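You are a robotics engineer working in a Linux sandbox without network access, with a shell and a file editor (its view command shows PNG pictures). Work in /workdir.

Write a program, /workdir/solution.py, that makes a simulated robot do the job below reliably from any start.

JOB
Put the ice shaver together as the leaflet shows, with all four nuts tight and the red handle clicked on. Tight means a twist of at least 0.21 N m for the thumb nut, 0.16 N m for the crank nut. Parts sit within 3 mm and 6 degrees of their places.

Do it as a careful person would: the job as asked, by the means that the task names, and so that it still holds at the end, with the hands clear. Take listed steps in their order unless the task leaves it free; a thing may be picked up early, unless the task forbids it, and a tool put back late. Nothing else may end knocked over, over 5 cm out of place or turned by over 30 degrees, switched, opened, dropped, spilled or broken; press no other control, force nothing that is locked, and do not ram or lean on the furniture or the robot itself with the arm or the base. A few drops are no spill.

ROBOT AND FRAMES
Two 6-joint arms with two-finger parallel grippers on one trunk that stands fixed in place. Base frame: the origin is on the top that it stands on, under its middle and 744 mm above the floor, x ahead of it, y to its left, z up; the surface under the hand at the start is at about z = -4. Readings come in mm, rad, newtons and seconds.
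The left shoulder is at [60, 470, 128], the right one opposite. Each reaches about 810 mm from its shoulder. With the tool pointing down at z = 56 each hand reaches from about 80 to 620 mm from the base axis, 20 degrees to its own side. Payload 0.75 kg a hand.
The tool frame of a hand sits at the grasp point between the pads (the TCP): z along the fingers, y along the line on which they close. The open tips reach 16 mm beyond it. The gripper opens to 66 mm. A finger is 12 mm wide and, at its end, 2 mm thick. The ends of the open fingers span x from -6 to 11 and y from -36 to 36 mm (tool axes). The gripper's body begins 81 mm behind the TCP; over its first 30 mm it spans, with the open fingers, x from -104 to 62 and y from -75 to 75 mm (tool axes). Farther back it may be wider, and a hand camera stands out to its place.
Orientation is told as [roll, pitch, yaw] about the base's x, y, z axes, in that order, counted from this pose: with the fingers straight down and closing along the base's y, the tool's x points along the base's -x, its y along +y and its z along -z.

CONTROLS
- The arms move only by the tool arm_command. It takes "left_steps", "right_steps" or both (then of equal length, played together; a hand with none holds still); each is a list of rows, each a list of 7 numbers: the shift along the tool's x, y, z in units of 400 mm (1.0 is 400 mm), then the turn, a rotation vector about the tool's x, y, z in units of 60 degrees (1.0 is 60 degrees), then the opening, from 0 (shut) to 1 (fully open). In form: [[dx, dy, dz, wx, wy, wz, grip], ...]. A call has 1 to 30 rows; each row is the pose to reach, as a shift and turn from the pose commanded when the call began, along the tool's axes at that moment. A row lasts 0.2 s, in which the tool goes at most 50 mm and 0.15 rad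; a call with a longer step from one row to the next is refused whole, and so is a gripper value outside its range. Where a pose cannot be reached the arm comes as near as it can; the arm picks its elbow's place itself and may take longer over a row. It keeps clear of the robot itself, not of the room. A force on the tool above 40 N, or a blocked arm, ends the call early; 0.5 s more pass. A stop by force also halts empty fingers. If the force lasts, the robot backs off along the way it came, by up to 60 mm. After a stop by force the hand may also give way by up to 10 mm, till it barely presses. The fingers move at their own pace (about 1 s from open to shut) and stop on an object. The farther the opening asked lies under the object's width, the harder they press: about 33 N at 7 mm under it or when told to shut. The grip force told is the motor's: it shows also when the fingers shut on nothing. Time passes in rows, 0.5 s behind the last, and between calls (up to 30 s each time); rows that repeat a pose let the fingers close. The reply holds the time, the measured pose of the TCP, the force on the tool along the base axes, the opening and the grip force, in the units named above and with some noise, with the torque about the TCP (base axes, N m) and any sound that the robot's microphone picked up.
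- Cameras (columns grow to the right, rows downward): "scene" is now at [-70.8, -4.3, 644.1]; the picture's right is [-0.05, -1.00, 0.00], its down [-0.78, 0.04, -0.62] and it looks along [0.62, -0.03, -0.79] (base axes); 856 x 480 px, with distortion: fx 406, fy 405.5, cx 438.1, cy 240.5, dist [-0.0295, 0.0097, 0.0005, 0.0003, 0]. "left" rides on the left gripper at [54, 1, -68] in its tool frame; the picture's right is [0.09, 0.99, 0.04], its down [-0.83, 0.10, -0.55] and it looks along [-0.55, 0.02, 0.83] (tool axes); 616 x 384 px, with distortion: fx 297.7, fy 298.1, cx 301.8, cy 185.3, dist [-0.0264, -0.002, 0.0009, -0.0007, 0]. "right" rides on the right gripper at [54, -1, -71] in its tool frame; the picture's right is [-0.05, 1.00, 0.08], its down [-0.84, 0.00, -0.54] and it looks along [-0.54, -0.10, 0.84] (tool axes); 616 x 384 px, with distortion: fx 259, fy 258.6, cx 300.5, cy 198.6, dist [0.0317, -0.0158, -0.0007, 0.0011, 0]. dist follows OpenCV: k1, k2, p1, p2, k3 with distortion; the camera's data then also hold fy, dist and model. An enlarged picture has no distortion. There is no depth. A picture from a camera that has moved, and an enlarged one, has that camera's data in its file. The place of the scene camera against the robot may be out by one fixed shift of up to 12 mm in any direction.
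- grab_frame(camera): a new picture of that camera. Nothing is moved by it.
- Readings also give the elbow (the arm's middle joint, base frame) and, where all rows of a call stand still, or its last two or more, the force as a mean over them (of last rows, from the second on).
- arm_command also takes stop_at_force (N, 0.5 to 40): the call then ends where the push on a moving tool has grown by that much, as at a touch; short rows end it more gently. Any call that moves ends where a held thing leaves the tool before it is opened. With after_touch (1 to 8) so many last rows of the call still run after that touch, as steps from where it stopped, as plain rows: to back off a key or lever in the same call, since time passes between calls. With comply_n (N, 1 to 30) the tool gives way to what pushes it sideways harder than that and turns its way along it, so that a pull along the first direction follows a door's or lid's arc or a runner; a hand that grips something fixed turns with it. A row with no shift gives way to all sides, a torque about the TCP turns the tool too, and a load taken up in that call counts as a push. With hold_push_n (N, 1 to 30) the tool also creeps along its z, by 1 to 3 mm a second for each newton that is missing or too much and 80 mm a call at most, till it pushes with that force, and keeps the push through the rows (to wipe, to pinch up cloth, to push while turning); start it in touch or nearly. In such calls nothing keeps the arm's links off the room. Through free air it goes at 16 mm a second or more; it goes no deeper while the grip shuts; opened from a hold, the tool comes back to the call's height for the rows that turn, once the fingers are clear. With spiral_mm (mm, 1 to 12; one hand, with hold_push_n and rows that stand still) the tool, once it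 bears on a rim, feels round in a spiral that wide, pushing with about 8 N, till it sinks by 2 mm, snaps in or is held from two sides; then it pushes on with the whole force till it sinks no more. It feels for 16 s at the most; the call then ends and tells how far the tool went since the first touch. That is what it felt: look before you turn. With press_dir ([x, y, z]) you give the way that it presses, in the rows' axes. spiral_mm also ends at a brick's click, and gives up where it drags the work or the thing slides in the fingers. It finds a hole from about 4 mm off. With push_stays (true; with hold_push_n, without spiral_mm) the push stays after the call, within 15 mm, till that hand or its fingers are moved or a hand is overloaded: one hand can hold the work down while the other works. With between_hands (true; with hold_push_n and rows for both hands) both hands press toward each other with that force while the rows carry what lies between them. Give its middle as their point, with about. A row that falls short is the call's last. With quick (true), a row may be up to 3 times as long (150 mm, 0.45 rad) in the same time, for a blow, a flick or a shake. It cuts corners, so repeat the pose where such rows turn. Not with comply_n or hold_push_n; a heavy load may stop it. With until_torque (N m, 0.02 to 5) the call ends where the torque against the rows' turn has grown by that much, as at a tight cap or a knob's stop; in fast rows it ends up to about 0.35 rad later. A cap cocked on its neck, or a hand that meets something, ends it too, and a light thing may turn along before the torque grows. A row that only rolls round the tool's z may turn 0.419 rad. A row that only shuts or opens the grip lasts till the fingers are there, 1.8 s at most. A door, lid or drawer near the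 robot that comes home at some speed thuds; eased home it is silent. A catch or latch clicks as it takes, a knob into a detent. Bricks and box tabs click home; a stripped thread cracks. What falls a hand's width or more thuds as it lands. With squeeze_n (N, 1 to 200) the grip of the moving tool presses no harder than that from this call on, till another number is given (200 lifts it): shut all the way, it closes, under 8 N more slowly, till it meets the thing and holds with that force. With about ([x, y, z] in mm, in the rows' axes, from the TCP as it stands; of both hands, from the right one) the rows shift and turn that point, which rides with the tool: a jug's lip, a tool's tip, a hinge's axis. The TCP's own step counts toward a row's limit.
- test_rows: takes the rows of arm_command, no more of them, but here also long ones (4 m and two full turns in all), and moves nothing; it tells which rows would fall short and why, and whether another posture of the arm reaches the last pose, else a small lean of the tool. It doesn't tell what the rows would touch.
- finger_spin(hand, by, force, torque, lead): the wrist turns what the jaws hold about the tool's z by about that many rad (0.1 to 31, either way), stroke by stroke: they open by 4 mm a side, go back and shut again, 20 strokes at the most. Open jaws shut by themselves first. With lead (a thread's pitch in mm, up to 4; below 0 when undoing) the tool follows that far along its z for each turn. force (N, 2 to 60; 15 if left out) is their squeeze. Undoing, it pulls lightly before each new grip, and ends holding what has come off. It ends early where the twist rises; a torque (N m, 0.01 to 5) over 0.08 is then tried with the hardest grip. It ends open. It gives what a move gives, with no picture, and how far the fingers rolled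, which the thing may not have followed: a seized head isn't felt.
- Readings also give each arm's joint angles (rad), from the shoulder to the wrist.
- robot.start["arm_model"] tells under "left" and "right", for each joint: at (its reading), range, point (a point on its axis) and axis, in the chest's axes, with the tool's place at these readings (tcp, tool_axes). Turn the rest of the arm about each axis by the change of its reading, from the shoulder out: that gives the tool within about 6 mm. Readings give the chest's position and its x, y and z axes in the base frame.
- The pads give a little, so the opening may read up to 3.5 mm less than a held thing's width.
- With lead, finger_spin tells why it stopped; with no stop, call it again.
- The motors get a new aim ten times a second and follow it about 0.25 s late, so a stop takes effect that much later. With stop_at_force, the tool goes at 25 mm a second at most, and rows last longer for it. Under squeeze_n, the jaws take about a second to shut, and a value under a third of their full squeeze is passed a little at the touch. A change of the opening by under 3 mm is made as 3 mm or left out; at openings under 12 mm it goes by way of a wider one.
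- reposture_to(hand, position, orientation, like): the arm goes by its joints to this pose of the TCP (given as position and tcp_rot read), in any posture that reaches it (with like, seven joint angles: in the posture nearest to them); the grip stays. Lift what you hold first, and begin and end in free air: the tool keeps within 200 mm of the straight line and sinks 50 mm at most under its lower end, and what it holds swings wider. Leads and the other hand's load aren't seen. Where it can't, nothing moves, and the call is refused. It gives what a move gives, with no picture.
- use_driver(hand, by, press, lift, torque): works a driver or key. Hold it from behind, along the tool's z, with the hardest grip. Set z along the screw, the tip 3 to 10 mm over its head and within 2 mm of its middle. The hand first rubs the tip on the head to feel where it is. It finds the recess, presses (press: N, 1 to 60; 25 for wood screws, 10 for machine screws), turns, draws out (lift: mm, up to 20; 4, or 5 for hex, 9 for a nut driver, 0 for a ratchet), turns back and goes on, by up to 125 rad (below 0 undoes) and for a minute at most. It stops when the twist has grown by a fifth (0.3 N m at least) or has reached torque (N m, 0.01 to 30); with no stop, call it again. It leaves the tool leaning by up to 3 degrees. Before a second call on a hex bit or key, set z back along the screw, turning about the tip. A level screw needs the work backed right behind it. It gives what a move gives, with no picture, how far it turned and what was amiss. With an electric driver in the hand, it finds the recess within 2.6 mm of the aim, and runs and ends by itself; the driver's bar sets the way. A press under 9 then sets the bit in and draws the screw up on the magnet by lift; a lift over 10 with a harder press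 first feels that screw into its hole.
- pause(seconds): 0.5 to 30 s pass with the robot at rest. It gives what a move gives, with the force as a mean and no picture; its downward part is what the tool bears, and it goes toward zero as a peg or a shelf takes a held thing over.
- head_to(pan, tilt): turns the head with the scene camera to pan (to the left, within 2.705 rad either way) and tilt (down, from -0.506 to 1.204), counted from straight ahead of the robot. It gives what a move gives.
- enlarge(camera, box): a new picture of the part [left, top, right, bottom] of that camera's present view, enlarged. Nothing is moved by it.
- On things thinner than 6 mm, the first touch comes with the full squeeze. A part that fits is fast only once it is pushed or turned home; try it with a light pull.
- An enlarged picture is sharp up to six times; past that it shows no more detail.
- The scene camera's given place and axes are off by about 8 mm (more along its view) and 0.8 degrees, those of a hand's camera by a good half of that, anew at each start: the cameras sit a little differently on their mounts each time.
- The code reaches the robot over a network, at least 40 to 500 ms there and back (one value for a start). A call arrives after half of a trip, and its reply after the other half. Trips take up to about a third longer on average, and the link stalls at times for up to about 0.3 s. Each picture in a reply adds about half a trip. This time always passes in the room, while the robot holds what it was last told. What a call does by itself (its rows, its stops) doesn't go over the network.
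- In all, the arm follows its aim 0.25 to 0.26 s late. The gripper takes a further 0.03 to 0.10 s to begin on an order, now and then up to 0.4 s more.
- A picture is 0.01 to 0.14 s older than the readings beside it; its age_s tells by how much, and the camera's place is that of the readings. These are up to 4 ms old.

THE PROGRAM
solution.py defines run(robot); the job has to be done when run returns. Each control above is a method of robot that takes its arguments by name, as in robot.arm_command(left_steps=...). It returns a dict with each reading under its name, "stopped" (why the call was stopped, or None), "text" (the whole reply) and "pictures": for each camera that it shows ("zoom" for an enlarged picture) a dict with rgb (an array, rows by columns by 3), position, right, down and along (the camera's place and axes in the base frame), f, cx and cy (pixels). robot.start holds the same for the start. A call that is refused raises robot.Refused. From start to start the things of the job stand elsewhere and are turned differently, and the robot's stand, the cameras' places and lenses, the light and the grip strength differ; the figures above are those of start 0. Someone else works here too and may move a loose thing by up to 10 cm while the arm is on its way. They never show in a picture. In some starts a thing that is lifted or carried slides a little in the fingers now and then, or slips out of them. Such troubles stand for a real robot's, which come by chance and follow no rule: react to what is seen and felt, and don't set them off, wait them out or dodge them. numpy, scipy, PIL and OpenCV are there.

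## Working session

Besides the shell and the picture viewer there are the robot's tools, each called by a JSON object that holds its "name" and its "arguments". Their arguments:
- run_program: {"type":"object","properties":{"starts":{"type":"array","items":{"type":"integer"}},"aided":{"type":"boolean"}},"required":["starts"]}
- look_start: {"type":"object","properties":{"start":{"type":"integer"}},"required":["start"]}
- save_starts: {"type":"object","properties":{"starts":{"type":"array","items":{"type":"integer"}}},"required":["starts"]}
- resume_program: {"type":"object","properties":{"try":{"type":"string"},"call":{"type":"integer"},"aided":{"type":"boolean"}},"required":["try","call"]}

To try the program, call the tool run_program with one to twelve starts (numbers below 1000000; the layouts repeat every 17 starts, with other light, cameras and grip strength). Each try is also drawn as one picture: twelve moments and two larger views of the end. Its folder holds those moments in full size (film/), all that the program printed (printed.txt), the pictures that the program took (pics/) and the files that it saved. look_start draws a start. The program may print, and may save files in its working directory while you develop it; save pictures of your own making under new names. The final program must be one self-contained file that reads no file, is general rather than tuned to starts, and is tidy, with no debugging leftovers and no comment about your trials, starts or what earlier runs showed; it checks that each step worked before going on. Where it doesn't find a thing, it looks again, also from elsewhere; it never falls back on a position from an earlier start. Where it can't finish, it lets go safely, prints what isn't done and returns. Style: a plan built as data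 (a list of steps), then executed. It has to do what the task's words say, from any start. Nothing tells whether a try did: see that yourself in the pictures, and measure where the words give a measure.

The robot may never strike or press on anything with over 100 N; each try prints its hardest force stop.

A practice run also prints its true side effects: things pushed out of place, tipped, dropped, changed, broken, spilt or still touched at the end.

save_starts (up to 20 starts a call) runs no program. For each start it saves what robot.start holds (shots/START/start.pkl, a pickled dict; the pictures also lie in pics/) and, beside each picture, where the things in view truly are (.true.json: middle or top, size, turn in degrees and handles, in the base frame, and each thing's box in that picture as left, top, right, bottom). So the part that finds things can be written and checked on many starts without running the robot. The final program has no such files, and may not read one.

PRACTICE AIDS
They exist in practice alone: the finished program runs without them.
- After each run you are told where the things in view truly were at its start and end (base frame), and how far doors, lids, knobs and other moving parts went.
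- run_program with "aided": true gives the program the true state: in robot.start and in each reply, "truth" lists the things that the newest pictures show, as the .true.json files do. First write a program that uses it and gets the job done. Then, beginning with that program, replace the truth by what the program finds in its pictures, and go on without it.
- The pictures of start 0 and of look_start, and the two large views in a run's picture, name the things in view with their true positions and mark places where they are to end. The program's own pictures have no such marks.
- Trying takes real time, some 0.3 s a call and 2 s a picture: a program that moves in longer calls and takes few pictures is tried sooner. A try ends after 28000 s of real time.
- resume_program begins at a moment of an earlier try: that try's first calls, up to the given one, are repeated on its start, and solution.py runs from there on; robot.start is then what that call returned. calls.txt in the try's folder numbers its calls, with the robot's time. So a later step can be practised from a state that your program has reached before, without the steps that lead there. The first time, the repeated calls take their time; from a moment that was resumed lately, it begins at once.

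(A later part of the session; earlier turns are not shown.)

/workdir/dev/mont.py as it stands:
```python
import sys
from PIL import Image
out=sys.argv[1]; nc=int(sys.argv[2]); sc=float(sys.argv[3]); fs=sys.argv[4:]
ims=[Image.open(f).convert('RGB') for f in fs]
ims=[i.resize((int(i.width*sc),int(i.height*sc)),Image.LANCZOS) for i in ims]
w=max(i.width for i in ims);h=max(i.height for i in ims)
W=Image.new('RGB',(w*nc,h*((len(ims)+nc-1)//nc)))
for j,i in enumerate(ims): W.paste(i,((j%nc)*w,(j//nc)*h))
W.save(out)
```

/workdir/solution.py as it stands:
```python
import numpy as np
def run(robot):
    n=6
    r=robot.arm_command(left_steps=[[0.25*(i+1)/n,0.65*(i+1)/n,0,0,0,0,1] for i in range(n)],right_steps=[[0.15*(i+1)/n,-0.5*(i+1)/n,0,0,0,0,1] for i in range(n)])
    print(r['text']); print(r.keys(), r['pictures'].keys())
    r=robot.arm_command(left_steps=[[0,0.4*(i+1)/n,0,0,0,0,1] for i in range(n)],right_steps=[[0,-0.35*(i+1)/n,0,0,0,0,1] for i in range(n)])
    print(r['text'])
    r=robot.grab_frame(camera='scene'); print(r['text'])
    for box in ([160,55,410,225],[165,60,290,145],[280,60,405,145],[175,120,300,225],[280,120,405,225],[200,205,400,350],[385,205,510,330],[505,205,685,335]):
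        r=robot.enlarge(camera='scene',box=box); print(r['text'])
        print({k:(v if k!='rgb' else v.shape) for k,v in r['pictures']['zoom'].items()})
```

View /workdir/dev/a.png

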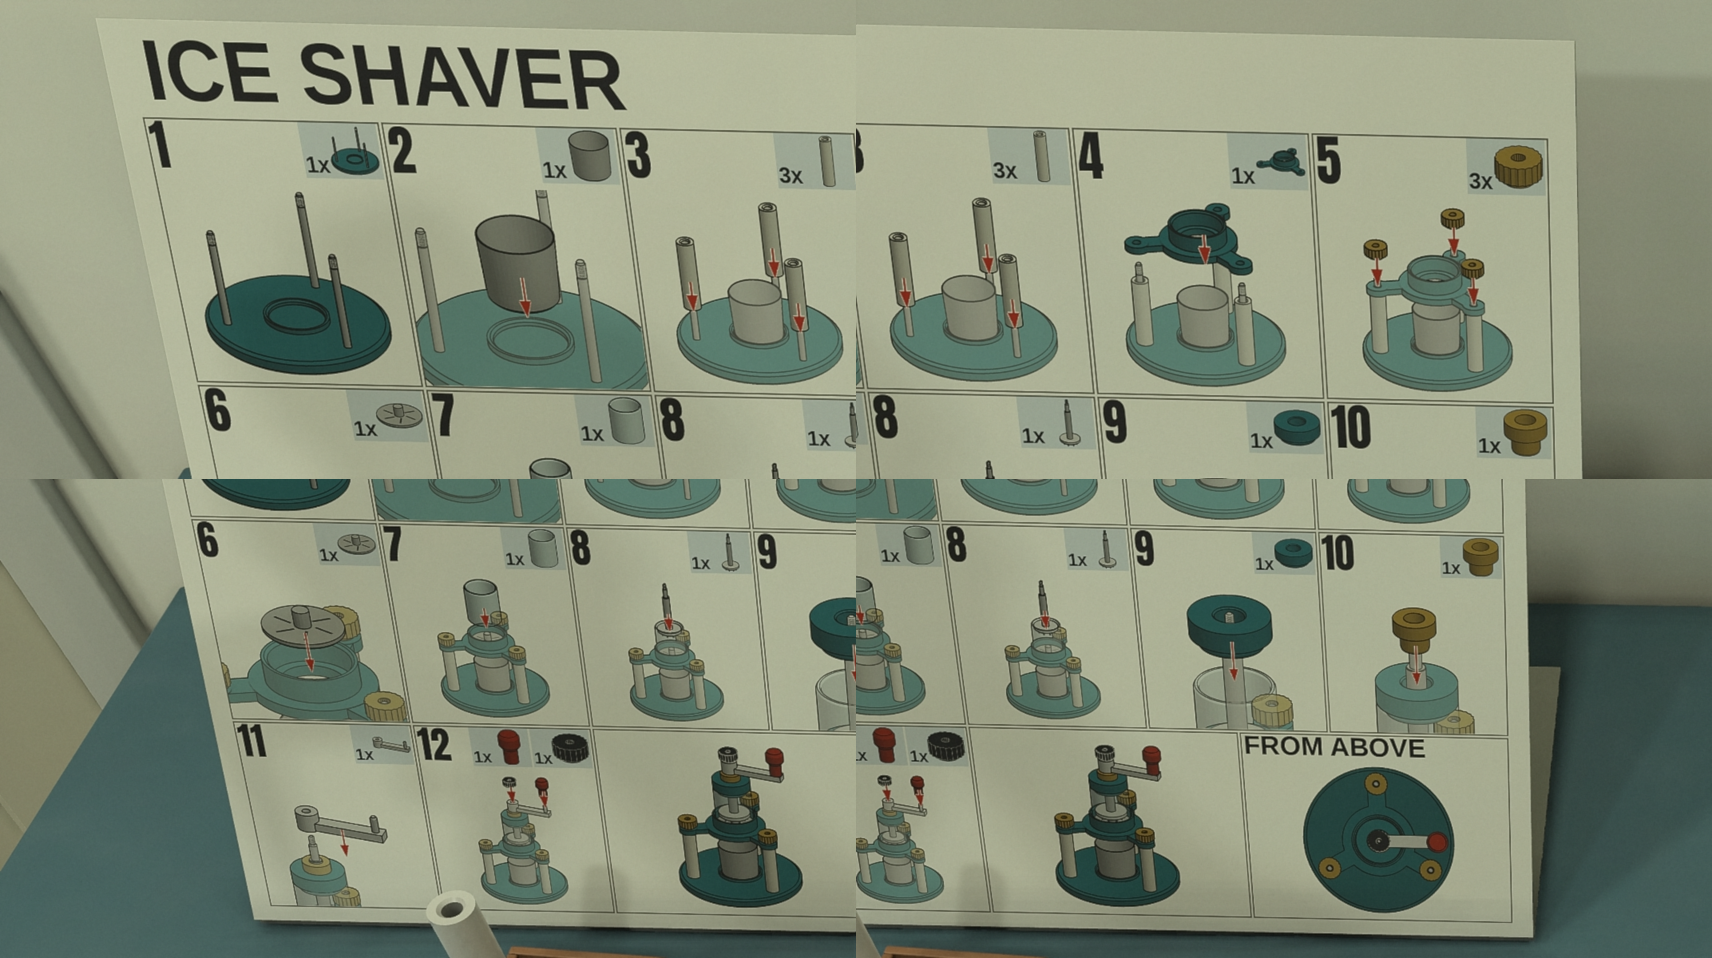

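View /workdir/dev/b.png

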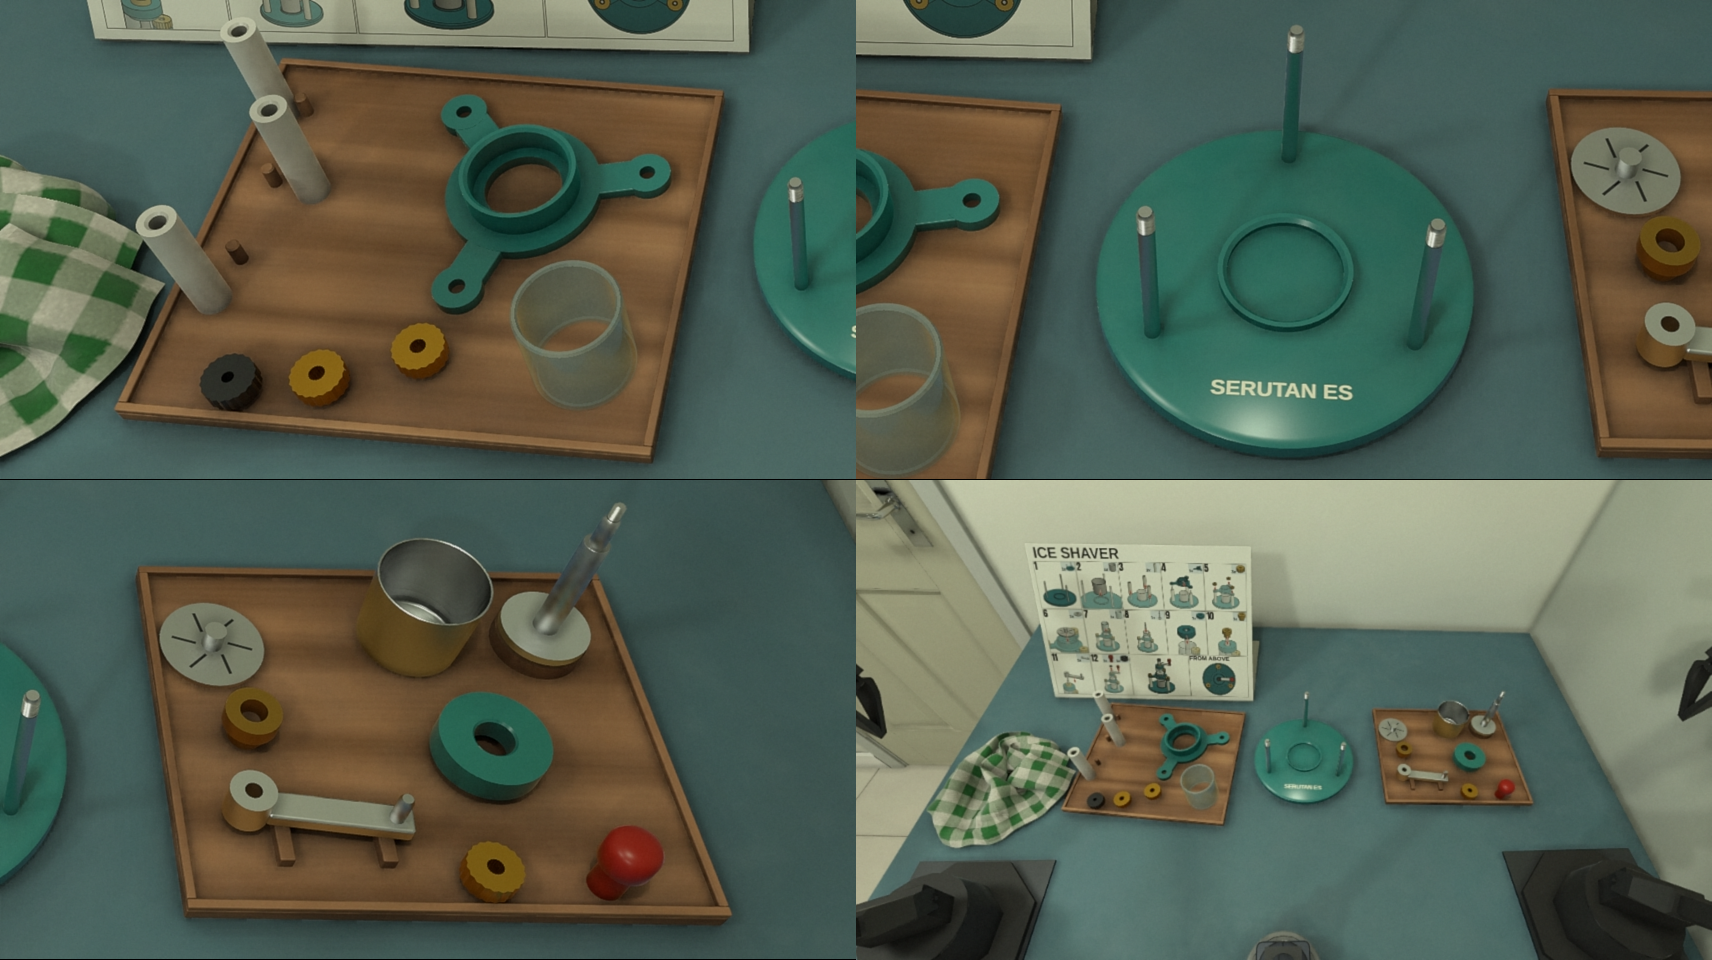

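View /workdir/runs/002_start0/film.png

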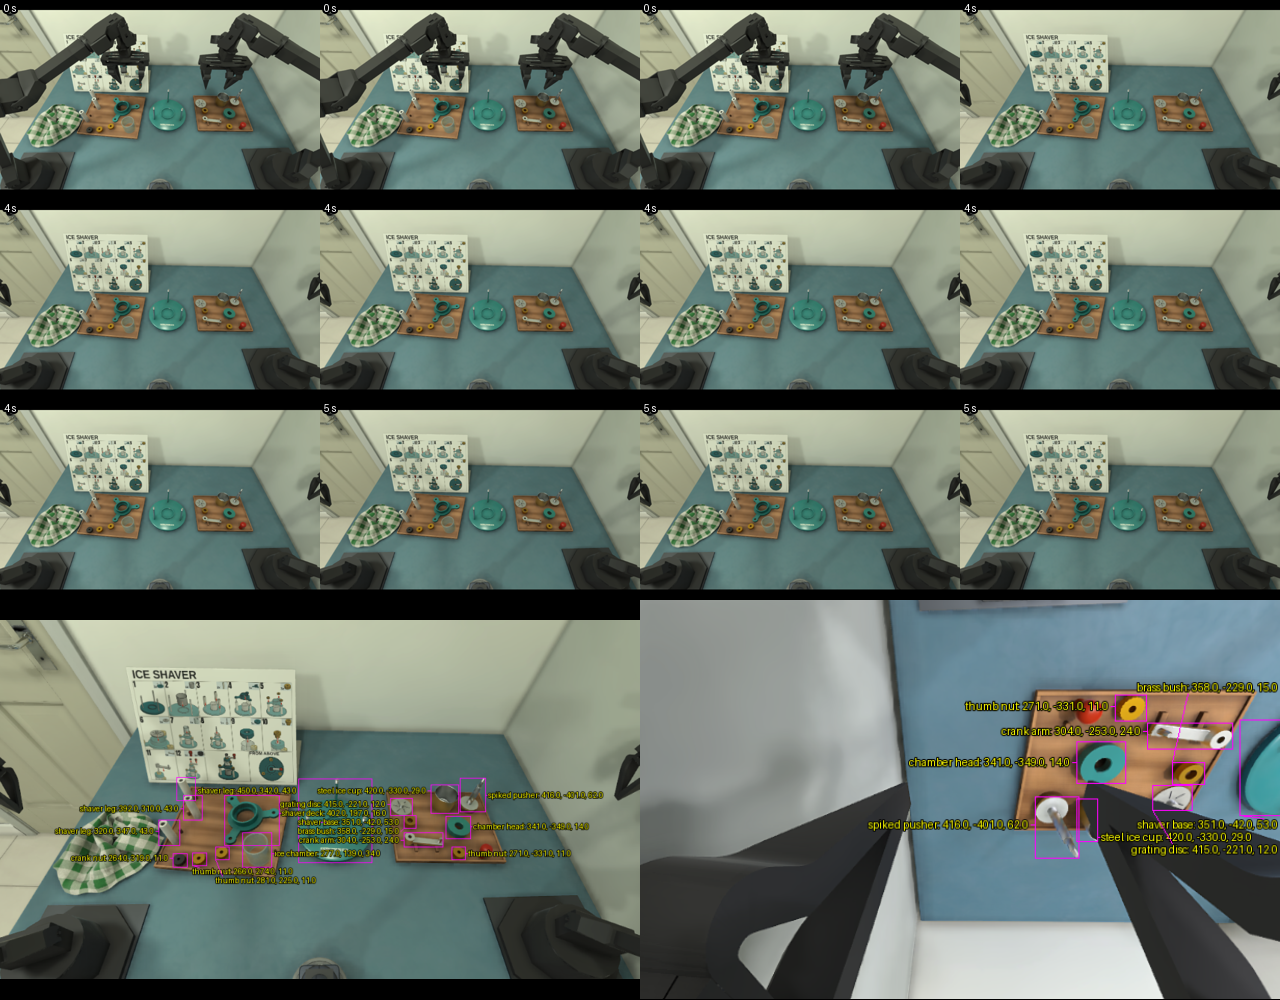

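```bash
cd /workdir && python3 -c "
import json,pickle,numpy as np
from collections import defaultdict
D=defaultdict(list)
for i in range(17):
    T=json.load(open(f'shots/{i}/pics/000_scene.true.json'))['things']
    for t in T: D[t['name']].append((i,t))
    d=pickle.load(open(f'shots/{i}/start.pkl','rb'))
    P=d['pictures']
    print(i,P['scene']['position'],P['scene']['f'],d['head pan, tilt'],'L',P['left']['f'],d['left_position'],'R',P['right']['f'],d['right_position'],d['chest position'], d['arm_model']['left']['point'][0])
for n,L in D.items():
    c=np.array([t['centre'] for i,t in L]); s=np.array([t['size'] for i,t in L])
    print(n,len(L),c.min(0),c.max(0),s.min(0),s.max(0),set(t['tilt'] for i,t in L))
for n in ['shaver base','crank arm','spiked pusher']:
    for i,t in D[n]: print(n,i,t['centre'],t['size'],t['yaw'],t['foot_top_z'])
names=set()
for i in range(17):
  for c in ['left','right']:
    for t in json.load(open(f'shots/{i}/pics/000_{c}.true.json'))['things']:
        if t['name'] not in D: print(i,c,t)
" | cut -c1-220
```

```text
0 [-70.8  -4.3 644.1] 406.0 [-0.047, 0.904] L 297.7 [338.2, 101.9, 257.4] R 259.0 [294.5, -196.4, 280.5] [0.0, -0.0, 128.0] [60.0, 470.0, -48.0]
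1 [-76.8   9.5 637.9] 344.5 [0.113, 0.976] L 259.9 [299.6, 188.2, 273.8] R 306.9 [272.1, -92.3, 273.1] [-0.1, 0.1, 128.0] [60.0, 470.0, -48.0]
2 [-78.4  -8.9 636.2] 426.0 [-0.11, 0.995] L 292.4 [282.2, 58.3, 263.1] R 263.3 [336.7, -247.1, 264.6] [-0.1, -0.1, 127.9] [60.0, 470.0, -48.0]
3 [-73.8 -16.1 642.3] 343.0 [-0.187, 0.925] L 283.0 [331.5, 121.6, 270.2] R 299.4 [268.9, -103.5, 303.9] [0.1, 0.0, 127.9] [60.0, 470.0, -48.0]
4 [-66.5  -4.4 649.9] 301.3 [-0.047, 0.841] L 249.5 [302.7, 184.2, 256.1] R 314.9 [326.0, -132.8, 255.5] [0.0, -0.1, 127.9] [60.0, 470.0, -48.0]
5 [-67.6 -23.  652.1] 397.0 [-0.244, 0.817] L 301.8 [287.3, 18.9, 254.9] R 321.9 [302.6, -325.6, 341.8] [-0.1, 0.1, 128.2] [60.0, 470.0, -48.0]
6 [-74.8 -12.8 640.5] 449.4 [-0.15, 0.944] L 258.6 [334.0, 117.1, 259.0] R 309.5 [303.5, -179.9, 260.1] [-0.1, 0.1, 128.0] [60.0, 470.0, -48.0]
7 [-75.5 -30.2 644.7] 329.3 [-0.344, 0.897] L 301.3 [300.1, 470.4, 310.3] R 256.0 [310.8, -280.9, 314.8] [0.1, -0.1, 127.9] [60.0, 470.0, -48.0]
8 [-68.   -5.1 647.8] 369.8 [-0.056, 0.864] L 262.7 [284.7, 49.2, 281.4] R 304.6 [295.8, -194.0, 311.1] [0.1, 0.0, 128.1] [60.0, 470.0, -48.0]
9 [-75.9  -1.3 638.3] 415.0 [-0.016, 0.97] L 283.3 [342.0, 87.3, 255.9] R 318.3 [367.6, -290.5, 257.6] [-0.0, 0.0, 128.0] [60.0, 470.0, -48.0]
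10 [-77.8  -8.  636.7] 362.2 [-0.096, 0.99] L 273.2 [287.4, 17.7, 248.5] R 276.7 [303.5, -288.2, 275.3] [-0.1, 0.1, 128.1] [60.0, 470.0, -48.0]
11 [-84.8 -22.2 632.5] 313.2 [-0.286, 1.042] L 268.7 [329.2, 127.9, 267.8] R 289.0 [314.7, -158.8, 268.0] [-0.0, -0.1, 128.0] [60.0, 470.0, -48.0]
12 [-69.9 -18.9 647.7] 320.9 [-0.208, 0.864] L 248.0 [339.5, 98.7, 265.0] R 307.6 [310.7, -168.3, 288.7] [0.1, -0.1, 127.9] [60.0, 470.0, -48.0]
13 [-82.4 -21.6 634.6] 309.6 [-0.272, 1.016] L 266.5 [335.3, 110.1, 258.8] R 267.5 [293.2, -198.3, 260.2] [-0.0, -0.0, 127.9] [60.0, 470.0, -48.0]
14 [-66.5 -28.6 656. ] 342.0 [-0.297, 0.777] L 259.4 [349.2, 44.6, 212.5] R 309.0 [398.6, -299.5, 245.2] [-0.1, -0.0, 128.0] [60.0, 470.0, -48.0]
15 [-80.8 -21.5 636.1] 406.9 [-0.265, 0.997] L 298.8 [287.1, -0.7, 209.3] R 310.0 [309.2, -339.3, 340.0] [-0.1, -0.0, 128.2] [60.0, 470.0, -48.0]
16 [-76.2 -19.6 640.4] 418.9 [-0.229, 0.946] L 262.6 [338.0, 100.3, 261.6] R 321.1 [312.3, -163.6, 262.0] [-0.0, -0.0, 128.0] [60.0, 470.0, -48.0]
shaver base 17 [ 280. -139.   46.] [384. -34.  63.] [178. 178. 110.] [205. 205. 127.] {0}
steel ice cup 17 [ 251. -409.   23.] [439. 128.  36.] [57. 56. 49.] [66. 64. 56.] {0}
shaver leg 51 [283. 235.  36.] [489. 347.  51.] [19. 19. 75.] [22. 22. 86.] {0}
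shaver deck 17 [354. 109.  10.] [436. 197.  22.] [146. 130.  24.] [169. 150.  28.] {0}
grating disc 17 [ 298. -404.    6.] [ 458. -221.   17.] [54. 54. 15.] [63. 63. 17.] {0}
ice chamber 17 [ 220. -415.   27.] [461. 139.  42.] [54. 54. 58.] [63. 63. 67.] {0}
spiked pusher 17 [ 333. -502.   55.] [ 461. -394.   72.] [ 45.  45. 106.] [ 52.  52. 122.] {0}
chamber head 17 [ 260. -410.    8.] [ 413. -228.   20.] [54. 54. 21.] [63. 63. 24.] {0}
brass bush 17 [ 259. -328.    9.] [ 392. -229.   21.] [28. 28. 22.] [32. 32. 25.] {0}
crank arm 17 [ 205. -329.   18.] [ 327. -220.   31.] [89. 23. 26.] [103.  26.  30.] {0}
thumb nut 51 [ 216. -436.    5.] [341. 341.  16.] [26. 26. 14.] [30. 30. 16.] {0}
crank nut 17 [ 214. -433.    5.] [322. 319.  16.] [26. 26. 14.] [30. 30. 16.] {0}
shaver base 0 [351.0, -42.0, 53.0] [184.0, 184.0, 114.0] -94.0 [-4.0, 110.0]
shaver base 1 [332.0, -61.0, 63.0] [203.0, 203.0, 125.0] -92.0 [0.0, 125.0]
shaver base 2 [322.0, -89.0, 55.0] [198.0, 198.0, 122.0] -97.0 [-6.0, 116.0]
shaver base 3 [381.0, -70.0, 60.0] [204.0, 204.0, 126.0] -82.0 [-3.0, 123.0]
shaver base 4 [313.0, -34.0, 53.0] [178.0, 178.0, 110.0] -104.0 [-2.0, 108.0]
shaver base 5 [319.0, -98.0, 52.0] [180.0, 180.0, 111.0] -99.0 [-3.0, 108.0]
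shaver base 6 [357.0, -115.0, 55.0] [184.0, 184.0, 114.0] -77.0 [-2.0, 111.0]
shaver base 7 [381.0, -116.0, 58.0] [205.0, 205.0, 127.0] -87.0 [-6.0, 121.0]
shaver base 8 [345.0, -134.0, 53.0] [185.0, 185.0, 114.0] -92.0 [-5.0, 110.0]
shaver base 9 [340.0, -78.0, 52.0] [184.0, 184.0, 114.0] -103.0 [-5.0, 109.0]
shaver base 10 [297.0, -100.0, 46.0] [181.0, 181.0, 111.0] -106.0 [-10.0, 102.0]
shaver base 11 [323.0, -98.0, 58.0] [200.0, 200.0, 123.0] -100.0 [-3.0, 120.0]
shaver base 12 [351.0, -100.0, 57.0] [197.0, 197.0, 121.0] -88.0 [-4.0, 118.0]
shaver base 13 [352.0, -62.0, 55.0] [183.0, 183.0, 113.0] -80.0 [-2.0, 111.0]
shaver base 14 [369.0, -111.0, 59.0] [193.0, 193.0, 119.0] -85.0 [0.0, 119.0]
shaver base 15 [280.0, -139.0, 56.0] [192.0, 192.0, 118.0] -82.0 [-3.0, 115.0]
shaver base 16 [384.0, -79.0, 55.0] [190.0, 190.0, 117.0] -104.0 [-3.0, 114.0]
crank arm 0 [304.0, -253.0, 24.0] [92.0, 23.0, 27.0] -98.0 [11.0, 38.0]
crank arm 1 [278.0, -233.0, 31.0] [102.0, 26.0, 30.0] -103.0 [16.0, 46.0]
crank arm 2 [252.0, -292.0, 24.0] [99.0, 25.0, 29.0] -91.0 [9.0, 38.0]
crank arm 3 [302.0, -271.0, 28.0] [102.0, 26.0, 30.0] -91.0 [13.0, 43.0]
crank arm 4 [272.0, -244.0, 25.0] [89.0, 23.0, 26.0] -104.0 [12.0, 38.0]
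crank arm 5 [252.0, -305.0, 24.0] [90.0, 23.0, 26.0] -97.0 [11.0, 37.0]
crank arm 6 [323.0, -318.0, 26.0] [92.0, 23.0, 27.0] -94.0 [12.0, 40.0]
crank arm 7 [303.0, -301.0, 26.0] [103.0, 26.0, 30.0] -95.0 [10.0, 41.0]
crank arm 8 [281.0, -328.0, 24.0] [93.0, 23.0, 27.0] -95.0 [10.0, 37.0]
crank arm 9 [280.0, -256.0, 24.0] [92.0, 23.0, 27.0] -94.0 [10.0, 37.0]
crank arm 10 [254.0, -319.0, 18.0] [90.0, 23.0, 27.0] -96.0 [5.0, 31.0]
crank arm 11 [235.0, -291.0, 27.0] [100.0, 25.0, 29.0] -88.0 [12.0, 42.0]
crank arm 12 [249.0, -300.0, 26.0] [98.0, 25.0, 29.0] -86.0 [12.0, 41.0]
crank arm 13 [305.0, -220.0, 26.0] [92.0, 23.0, 27.0] -90.0 [13.0, 40.0]
crank arm 14 [280.0, -302.0, 29.0] [96.0, 24.0, 28.0] -91.0 [15.0, 43.0]
crank arm 15 [205.0, -329.0, 26.0] [96.0, 24.0, 28.0] -90.0 [12.0, 40.0]
crank arm 16 [327.0, -303.0, 26.0] [95.0, 24.0, 28.0] -89.0 [12.0, 40.0]
spiked pusher 0 [416.0, -401.0, 62.0] [47.0, 47.0, 110.0] 128.0 [7.0, 117.0]
spiked pusher 1 [391.0, -427.0, 72.0] [52.0, 52.0, 121.0] 148.0 [12.0, 133.0]
spiked pusher 2 [378.0, -470.0, 64.0] [50.0, 50.0, 118.0] 71.0 [5.0, 123.0]
spiked pusher 3 [440.0, -433.0, 70.0] [52.0, 52.0, 121.0] 54.0 [9.0, 130.0]
spiked pusher 4 [348.0, -427.0, 61.0] [45.0, 45.0, 106.0] -163.0 [8.0, 114.0]
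spiked pusher 5 [371.0, -454.0, 61.0] [46.0, 46.0, 107.0] -134.0 [7.0, 114.0]
spiked pusher 6 [417.0, -476.0, 63.0] [47.0, 47.0, 110.0] -129.0 [9.0, 118.0]
spiked pusher 7 [430.0, -474.0, 67.0] [52.0, 52.0, 122.0] -129.0 [6.0, 128.0]
spiked pusher 8 [394.0, -485.0, 61.0] [47.0, 47.0, 110.0] -60.0 [6.0, 116.0]
spiked pusher 9 [392.0, -394.0, 61.0] [47.0, 47.0, 110.0] -10.0 [6.0, 116.0]
spiked pusher 10 [372.0, -484.0, 55.0] [46.0, 46.0, 108.0] 154.0 [1.0, 108.0]
spiked pusher 11 [376.0, -443.0, 68.0] [51.0, 51.0, 119.0] -10.0 [8.0, 127.0]
spiked pusher 12 [395.0, -443.0, 66.0] [50.0, 50.0, 117.0] 157.0 [8.0, 125.0]
spiked pusher 13 [379.0, -401.0, 63.0] [47.0, 47.0, 109.0] -105.0 [9.0, 118.0]
spiked pusher 14 [399.0, -479.0, 68.0] [49.0, 49.0, 115.0] -63.0 [11.0, 126.0]
spiked pusher 15 [333.0, -502.0, 65.0] [49.0, 49.0, 114.0] -53.0 [8.0, 122.0]
spiked pusher 16 [461.0, -450.0, 64.0] [48.0, 48.0, 113.0] 128.0 [8.0, 121.0]
```

```bash
cd /workdir && cat > dev/x0.py <<'E'
import numpy as np, pickle, time, cv2
from scipy.spatial.transform import Rotation as Rot
DOWN=np.diag([-1.,1,-1])
def rpy(a): return Rot.from_euler('xyz',a).as_matrix()@DOWN
LOG=[]
class Arm:
    def __init__(s,robot,side):
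        s.robot=robot; s.side=side; s.read(robot.start); s.cp,s.cR=s.p.copy(),s.R.copy(); s.g=1.
    def read(s,r):
        s.r=r; s.p=np.array(r[s.side+'_position']); s.R=rpy(r[s.side+'_tcp_rot']); s.q=np.array(r[s.side+'_joint angles'])
    def go(s,p=None,R=None,g=None,n=None,hold=0,**kw):
        p=s.cp if p is None else np.array(p,float); R=s.cR if R is None else R
        if g is not None: s.g=g
        d=s.cR.T@(p-s.cp); w=Rot.from_matrix(s.cR.T@R).as_rotvec()
        n=n or int(max(np.linalg.norm(d)/40,np.linalg.norm(w)/.13))+1
        rows=[list(d*k/n/400)+list(w*k/n/np.radians(60))+[s.g] for k in list(range(1,n+1))+[n]*hold]
        r=s.robot.arm_command(**{s.side+'_steps':[[float(x) for x in a] for a in rows]},**kw)
        s.cp,s.cR=p,R; s.read(r)
        LOG.append(dict(kind='move',side=s.side,cp=p,cR=R,r={k:v for k,v in r.items() if k!='pictures'}))
        return r
def pic(robot,cam,box=None,tag=''):
    r=robot.grab_frame(camera=cam) if box is None else robot.enlarge(camera=cam,box=[float(b) for b in box])
    p=r['pictures'][cam if box is None else 'zoom']
    LOG.append(dict(kind='pic',cam=cam,box=box,tag=tag,pic=p,r={k:v for k,v in r.items() if k!='pictures'}))
    return p
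def proj(p,X):
    c=np.array([p['right'],p['down'],p['along']])@(np.array(X)-p['position'])
    return np.array([p['cx']+p['f']*c[0]/c[2],p['cy']+p['f']*c[1]/c[2]])
def save(robot): pickle.dump(dict(start=robot.start,log=LOG),open('log.pkl','wb'))
E
cat dev/x0.py > solution.py; cat >> solution.py <<'E'
def run(robot):
    t0=time.time()
    L,R=Arm(robot,'left'),Arm(robot,'right')
    L.go([240,400,270],DOWN); R.go([240,-400,270],DOWN); L.go([240,520,270]); R.go([240,-540,270])
    print(robot.head_to(pan=-0.17,tilt=0.94)['text'])
    S=pic(robot,'scene')
    T=robot.start['truth']
    print(T)
    for t in T:
        u=proj(S,t['centre']); pic(robot,'scene',[u[0]-71,u[1]-40,u[0]+71,u[1]+40],t['name'])
    u=proj(S,[384,-79,30]); pic(robot,'scene',[u[0]-120,u[1]-70,u[0]+120,u[1]+65],'base')
    u=proj(S,[290,-450,30]); pic(robot,'scene',[u[0]-71,u[1]-40,u[0]+71,u[1]+40],'handle')
    print('t',time.time()-t0)
    for A,sg in ((L,1),(R,-1)):
        A.go([300,sg*300,270])
        for (x,y,z,yaw,pit) in [(384,-79,250,0,0),(384,-79,160,0,0),(384,-79,160,.8,0),(384,-79,160,-.8,0),(384,-79,160,-sg*1.6,0),(384,-79,250,-sg*2.4,0),(384,-79+sg*200,200,-sg*1.57,0),(300,-79+sg*300,200,-sg*1.57,0),(250,-79,200,0,0),(440,-79,160,0,0)]:
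            A.go([x,y,z],rpy([0,pit,yaw])); pic(robot,A.side)
        A.go([384,-79,200],DOWN)
        for g in (.6,.3,0,1):
            A.go(g=g); pic(robot,A.side,tag='grip')
        A.go([300,sg*300,270],DOWN);A.go([240,sg*520,270])
        print('t',time.time()-t0)
    save(robot)
E
```

```text
(no output)
```

{"name": "run_program", "arguments": {"starts": [16], "aided": true}}

```text
start 16: the program ran to its end; ended at 80 s after 88 calls; force stops 0; side effects: none; picture: runs/003_start16/film.png
truly, at the start (base frame, mm): shaver base middle [384.0, -79.0, 55.0], turned -104.0 degrees; steel ice cup middle [309.0, 69.0, 31.0], turned -121.0 degrees; shaver leg middle [470.0, 309.0, 45.0], turned -155.0 degrees; shaver leg middle [424.0, 298.0, 45.0], turned -117.0 degrees; shaver leg middle [368.0, 272.0, 45.0], turned -110.0 degrees; shaver deck middle [436.0, 174.0, 18.0], turned 93.0 degrees; grating disc middle [457.0, -280.0, 13.0], turned -127.0 degrees; ice chamber middle [461.0, -383.0, 36.0], turned -100.0 degrees; spiked pusher middle [461.0, -450.0, 64.0], turned 128.0 degrees; chamber head middle [385.0, -363.0, 16.0], turned -113.0 degrees; brass bush middle [392.0, -276.0, 16.0], turned -91.0 degrees; crank arm middle [327.0, -303.0, 26.0], turned -89.0 degrees; thumb nut middle [281.0, 274.0, 12.0], turned -50.0 degrees; thumb nut middle [284.0, 215.0, 12.0], turned 155.0 degrees; thumb nut middle [333.0, -381.0, 12.0], turned 33.0 degrees; crank nut middle [308.0, 140.0, 12.0], turned 139.0 degrees
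truly, at the end (base frame, mm): shaver base middle [384.0, -79.0, 55.0], turned -104.0 degrees; steel ice cup middle [309.0, 69.0, 31.0], turned -121.0 degrees; shaver leg middle [470.0, 309.0, 45.0], turned -155.0 degrees; shaver leg middle [424.0, 298.0, 45.0], turned -117.0 degrees; shaver leg middle [368.0, 272.0, 45.0], turned -110.0 degrees; shaver deck middle [436.0, 174.0, 18.0], turned 93.0 degrees; grating disc middle [457.0, -280.0, 13.0], turned -127.0 degrees; ice chamber middle [461.0, -383.0, 36.0], turned -100.0 degrees; spiked pusher middle [461.0, -450.0, 64.0], turned 128.0 degrees; chamber head middle [385.0, -363.0, 16.0], turned -113.0 degrees; brass bush middle [392.0, -276.0, 16.0], turned -91.0 degrees; crank arm middle [327.0, -303.0, 26.0], turned -89.0 degrees; thumb nut middle [281.0, 274.0, 12.0], turned -50.0 degrees; thumb nut middle [284.0, 215.0, 12.0], turned 155.0 degrees; thumb nut middle [333.0, -381.0, 12.0], turned 33.0 degrees; crank nut middle [308.0, 140.0, 12.0], turned 139.0 degrees
oint angles: [-0.394, -0.546, 0.0, 1.957, 0.021, 1.747, -0.387]
right_elbow: [-37.0, -430.1, 414.9]
chest position: [-0.0, -0.0, 128.0]
chest axes: [[1.0, 0.0, 0.0], [0.0, 1.0, 0.0], [0.0, 0.0, 1.0]]
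head pan, tilt: [-0.171, 0.939]
[{'name': 'shaver base', 'centre': [384.0, -79.0, 55.0], 'size': [190.0, 190.0, 117.0], 'yaw': -104.0, 'tilt': 0, 'foot_top_z': [-3.0, 114.0]}, {'name': 'steel ice cup', 'centre': [309.0, 69.0, 31.0], 'size': [61.0, 60.0, 52.0], 'yaw': -121.0, 'tilt': 0, 'foot_top_z': [5.0, 57.0]}, {'name': 'shaver leg', 'centre': [470.0, 309.0, 45.0], 'size': [20.0, 20.0, 80.0], 'yaw': -155.0, 'tilt': 0, 'foot_top_z': [5.0, 85.0]}, {'name': 'shaver leg', 'centre': [424.0, 298.0, 45.0], 'size': [20.0, 20.0, 80.0], 'yaw': -117.0, 'tilt': 0, 'foot_top_z': [5.0, 85.0]}, {'name': 'shaver leg', 'centre': [368.0, 272.0, 45.0], 'size': [20.0, 20.0, 80.0], 'yaw': -110.0, 'tilt': 0, 'foot_top_z': [5.0, 85.0]}, {'name': 'shaver deck', 'centre': [436.0, 174.0, 18.0], 'size': [156.0, 139.0, 26.0], 'yaw': 93.0, 'tilt': 0, 'foot_top_z': [5.0, 31.0]}, {'name': 'grating disc', 'centre': [457.0, -280.0, 13.0], 'size': [58.0, 58.0, 16.0], 'yaw': -127.0, 'tilt': 0, 'foot_top_z': [5.0, 21.0]}, {'name': 'ice chamber', 'centre': [461.0, -383.0, 36.0], 'size': [58.0, 58.0, 62.0], 'yaw': -100.0, 'tilt': 0, 'foot_top_z': [5.0, 67.0]}, {'name': 'spiked pusher', 'centre': [461.0, -450.0, 64.0], 'size': [48.0, 48.0, 113.0], 'yaw': 128.0, 'tilt': 0, 'foot_top_z': [8.0, 121.0]}, {'name': 'chamber head', 'centre': [385.0, -363.0, 16.0], 'size': [58.0, 58.0, 22.0], 'yaw': -113.0, 'tilt': 0, 'foot_top_z': [5.0, 27.0]}, {'name': 'brass bush', 'centre': [392.0, -276.0, 16.0], 'size': [30.0, 30.0, 23.0], 'yaw': -91.0, 'tilt': 0, 'foot_top_z': [5.0, 28.0]}, {'name': 'crank arm', 'centre': [327.0, -303.0, 26.0], 'size': [95.0, 24.0, 28.0], 'yaw': -89.0, 'tilt': 0, 'foot_top_z': [12.0, 40.0]}, {'name': 'thumb nut', 'centre': [281.0, 274.0, 12.0], 'size': [28.0, 28.0, 15.0], 'yaw': -50.0, 'tilt':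 0, 'foot_top_z': [5.0, 20.0]}, {'name': 'thumb nut', 'centre': [284.0, 215.0, 12.0], 'size': [28.0, 28.0, 15.0], 'yaw': 155.0, 'tilt': 0, 'foot_top_z': [5.0, 20.0]}, {'name': 'thumb nut', 'centre': [333.0, -381.0, 12.0], 'size': [28.0, 28.0, 15.0], 'yaw': 33.0, 'tilt': 0, 'foot_top_z': [5.0, 20.0]}, {'name': 'crank nut', 'centre': [308.0, 140.0, 12.0], 'size': [28.0, 28.0, 15.0], 'yaw': 139.0, 'tilt': 0, 'foot_top_z': [5.0, 20.0]}]
t 15.358791828155518
t 45.89648771286011
t 76.65513515472412
```

```bash
cd /workdir; ls runs/*16 runs/*16/pics | grep -v json | tr '\n' ' '
```

```text
runs/003_start16: calls.txt film film.png log.pkl pics printed.txt solution.py  runs/003_start16/pics: 000_left.png 000_right.png 000_scene.png 007_scene.png 008_zoom.png 009_zoom.png 010_zoom.png 011_zoom.png 012_zoom.png 013_zoom.png 014_zoom.png 015_zoom.png 016_zoom.png 017_zoom.png 018_zoom.png 019_zoom.png 020_zoom.png 021_zoom.png 022_zoom.png 023_zoom.png 024_zoom.png 025_zoom.png 029_left.png 031_left.png 033_left.png 036_left.png 038_left.png 040_left.png 043_left.png 045_left.png 047_left.png 050_left.png 053_left.png 055_left.png 057_left.png 060_left.png 066_right.png 068_right.png 071_right.png 073_right.png 076_right.png 078_right.png 080_right.png 083_right.png 085_right.png 088_right.png 091_right.png 093_right.png 095_right.png 098_right.png 
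```

```bash
cd /workdir && python3 -c "
from PIL import Image
P='runs/003_start16/pics/'
ids=[8,9,12,13,14,15,16,17,18,19,21,23,25]
W=Image.new('RGB',(1800,1440))
x=y=0
for i,w in zip(ids,[700,380,380,560,300,340,340,300,200,420,200,200,300]):
    im=Image.open(P+f'{i:03d}_zoom.png').crop((428-w//2,0,428+w//2,479))
    if x+w>1800: x=0;y+=480
    W.paste(im,(x,y)); x+=w
W.save('dev/a.png')
"; P=runs/003_start16/pics; python3 dev/mont.py dev/b.png 3 1 $P/0{29,31,33,36,38,43,53,55,57}_left.png $P/0{66,68,95}_right.png
```

```text
(no output)
```

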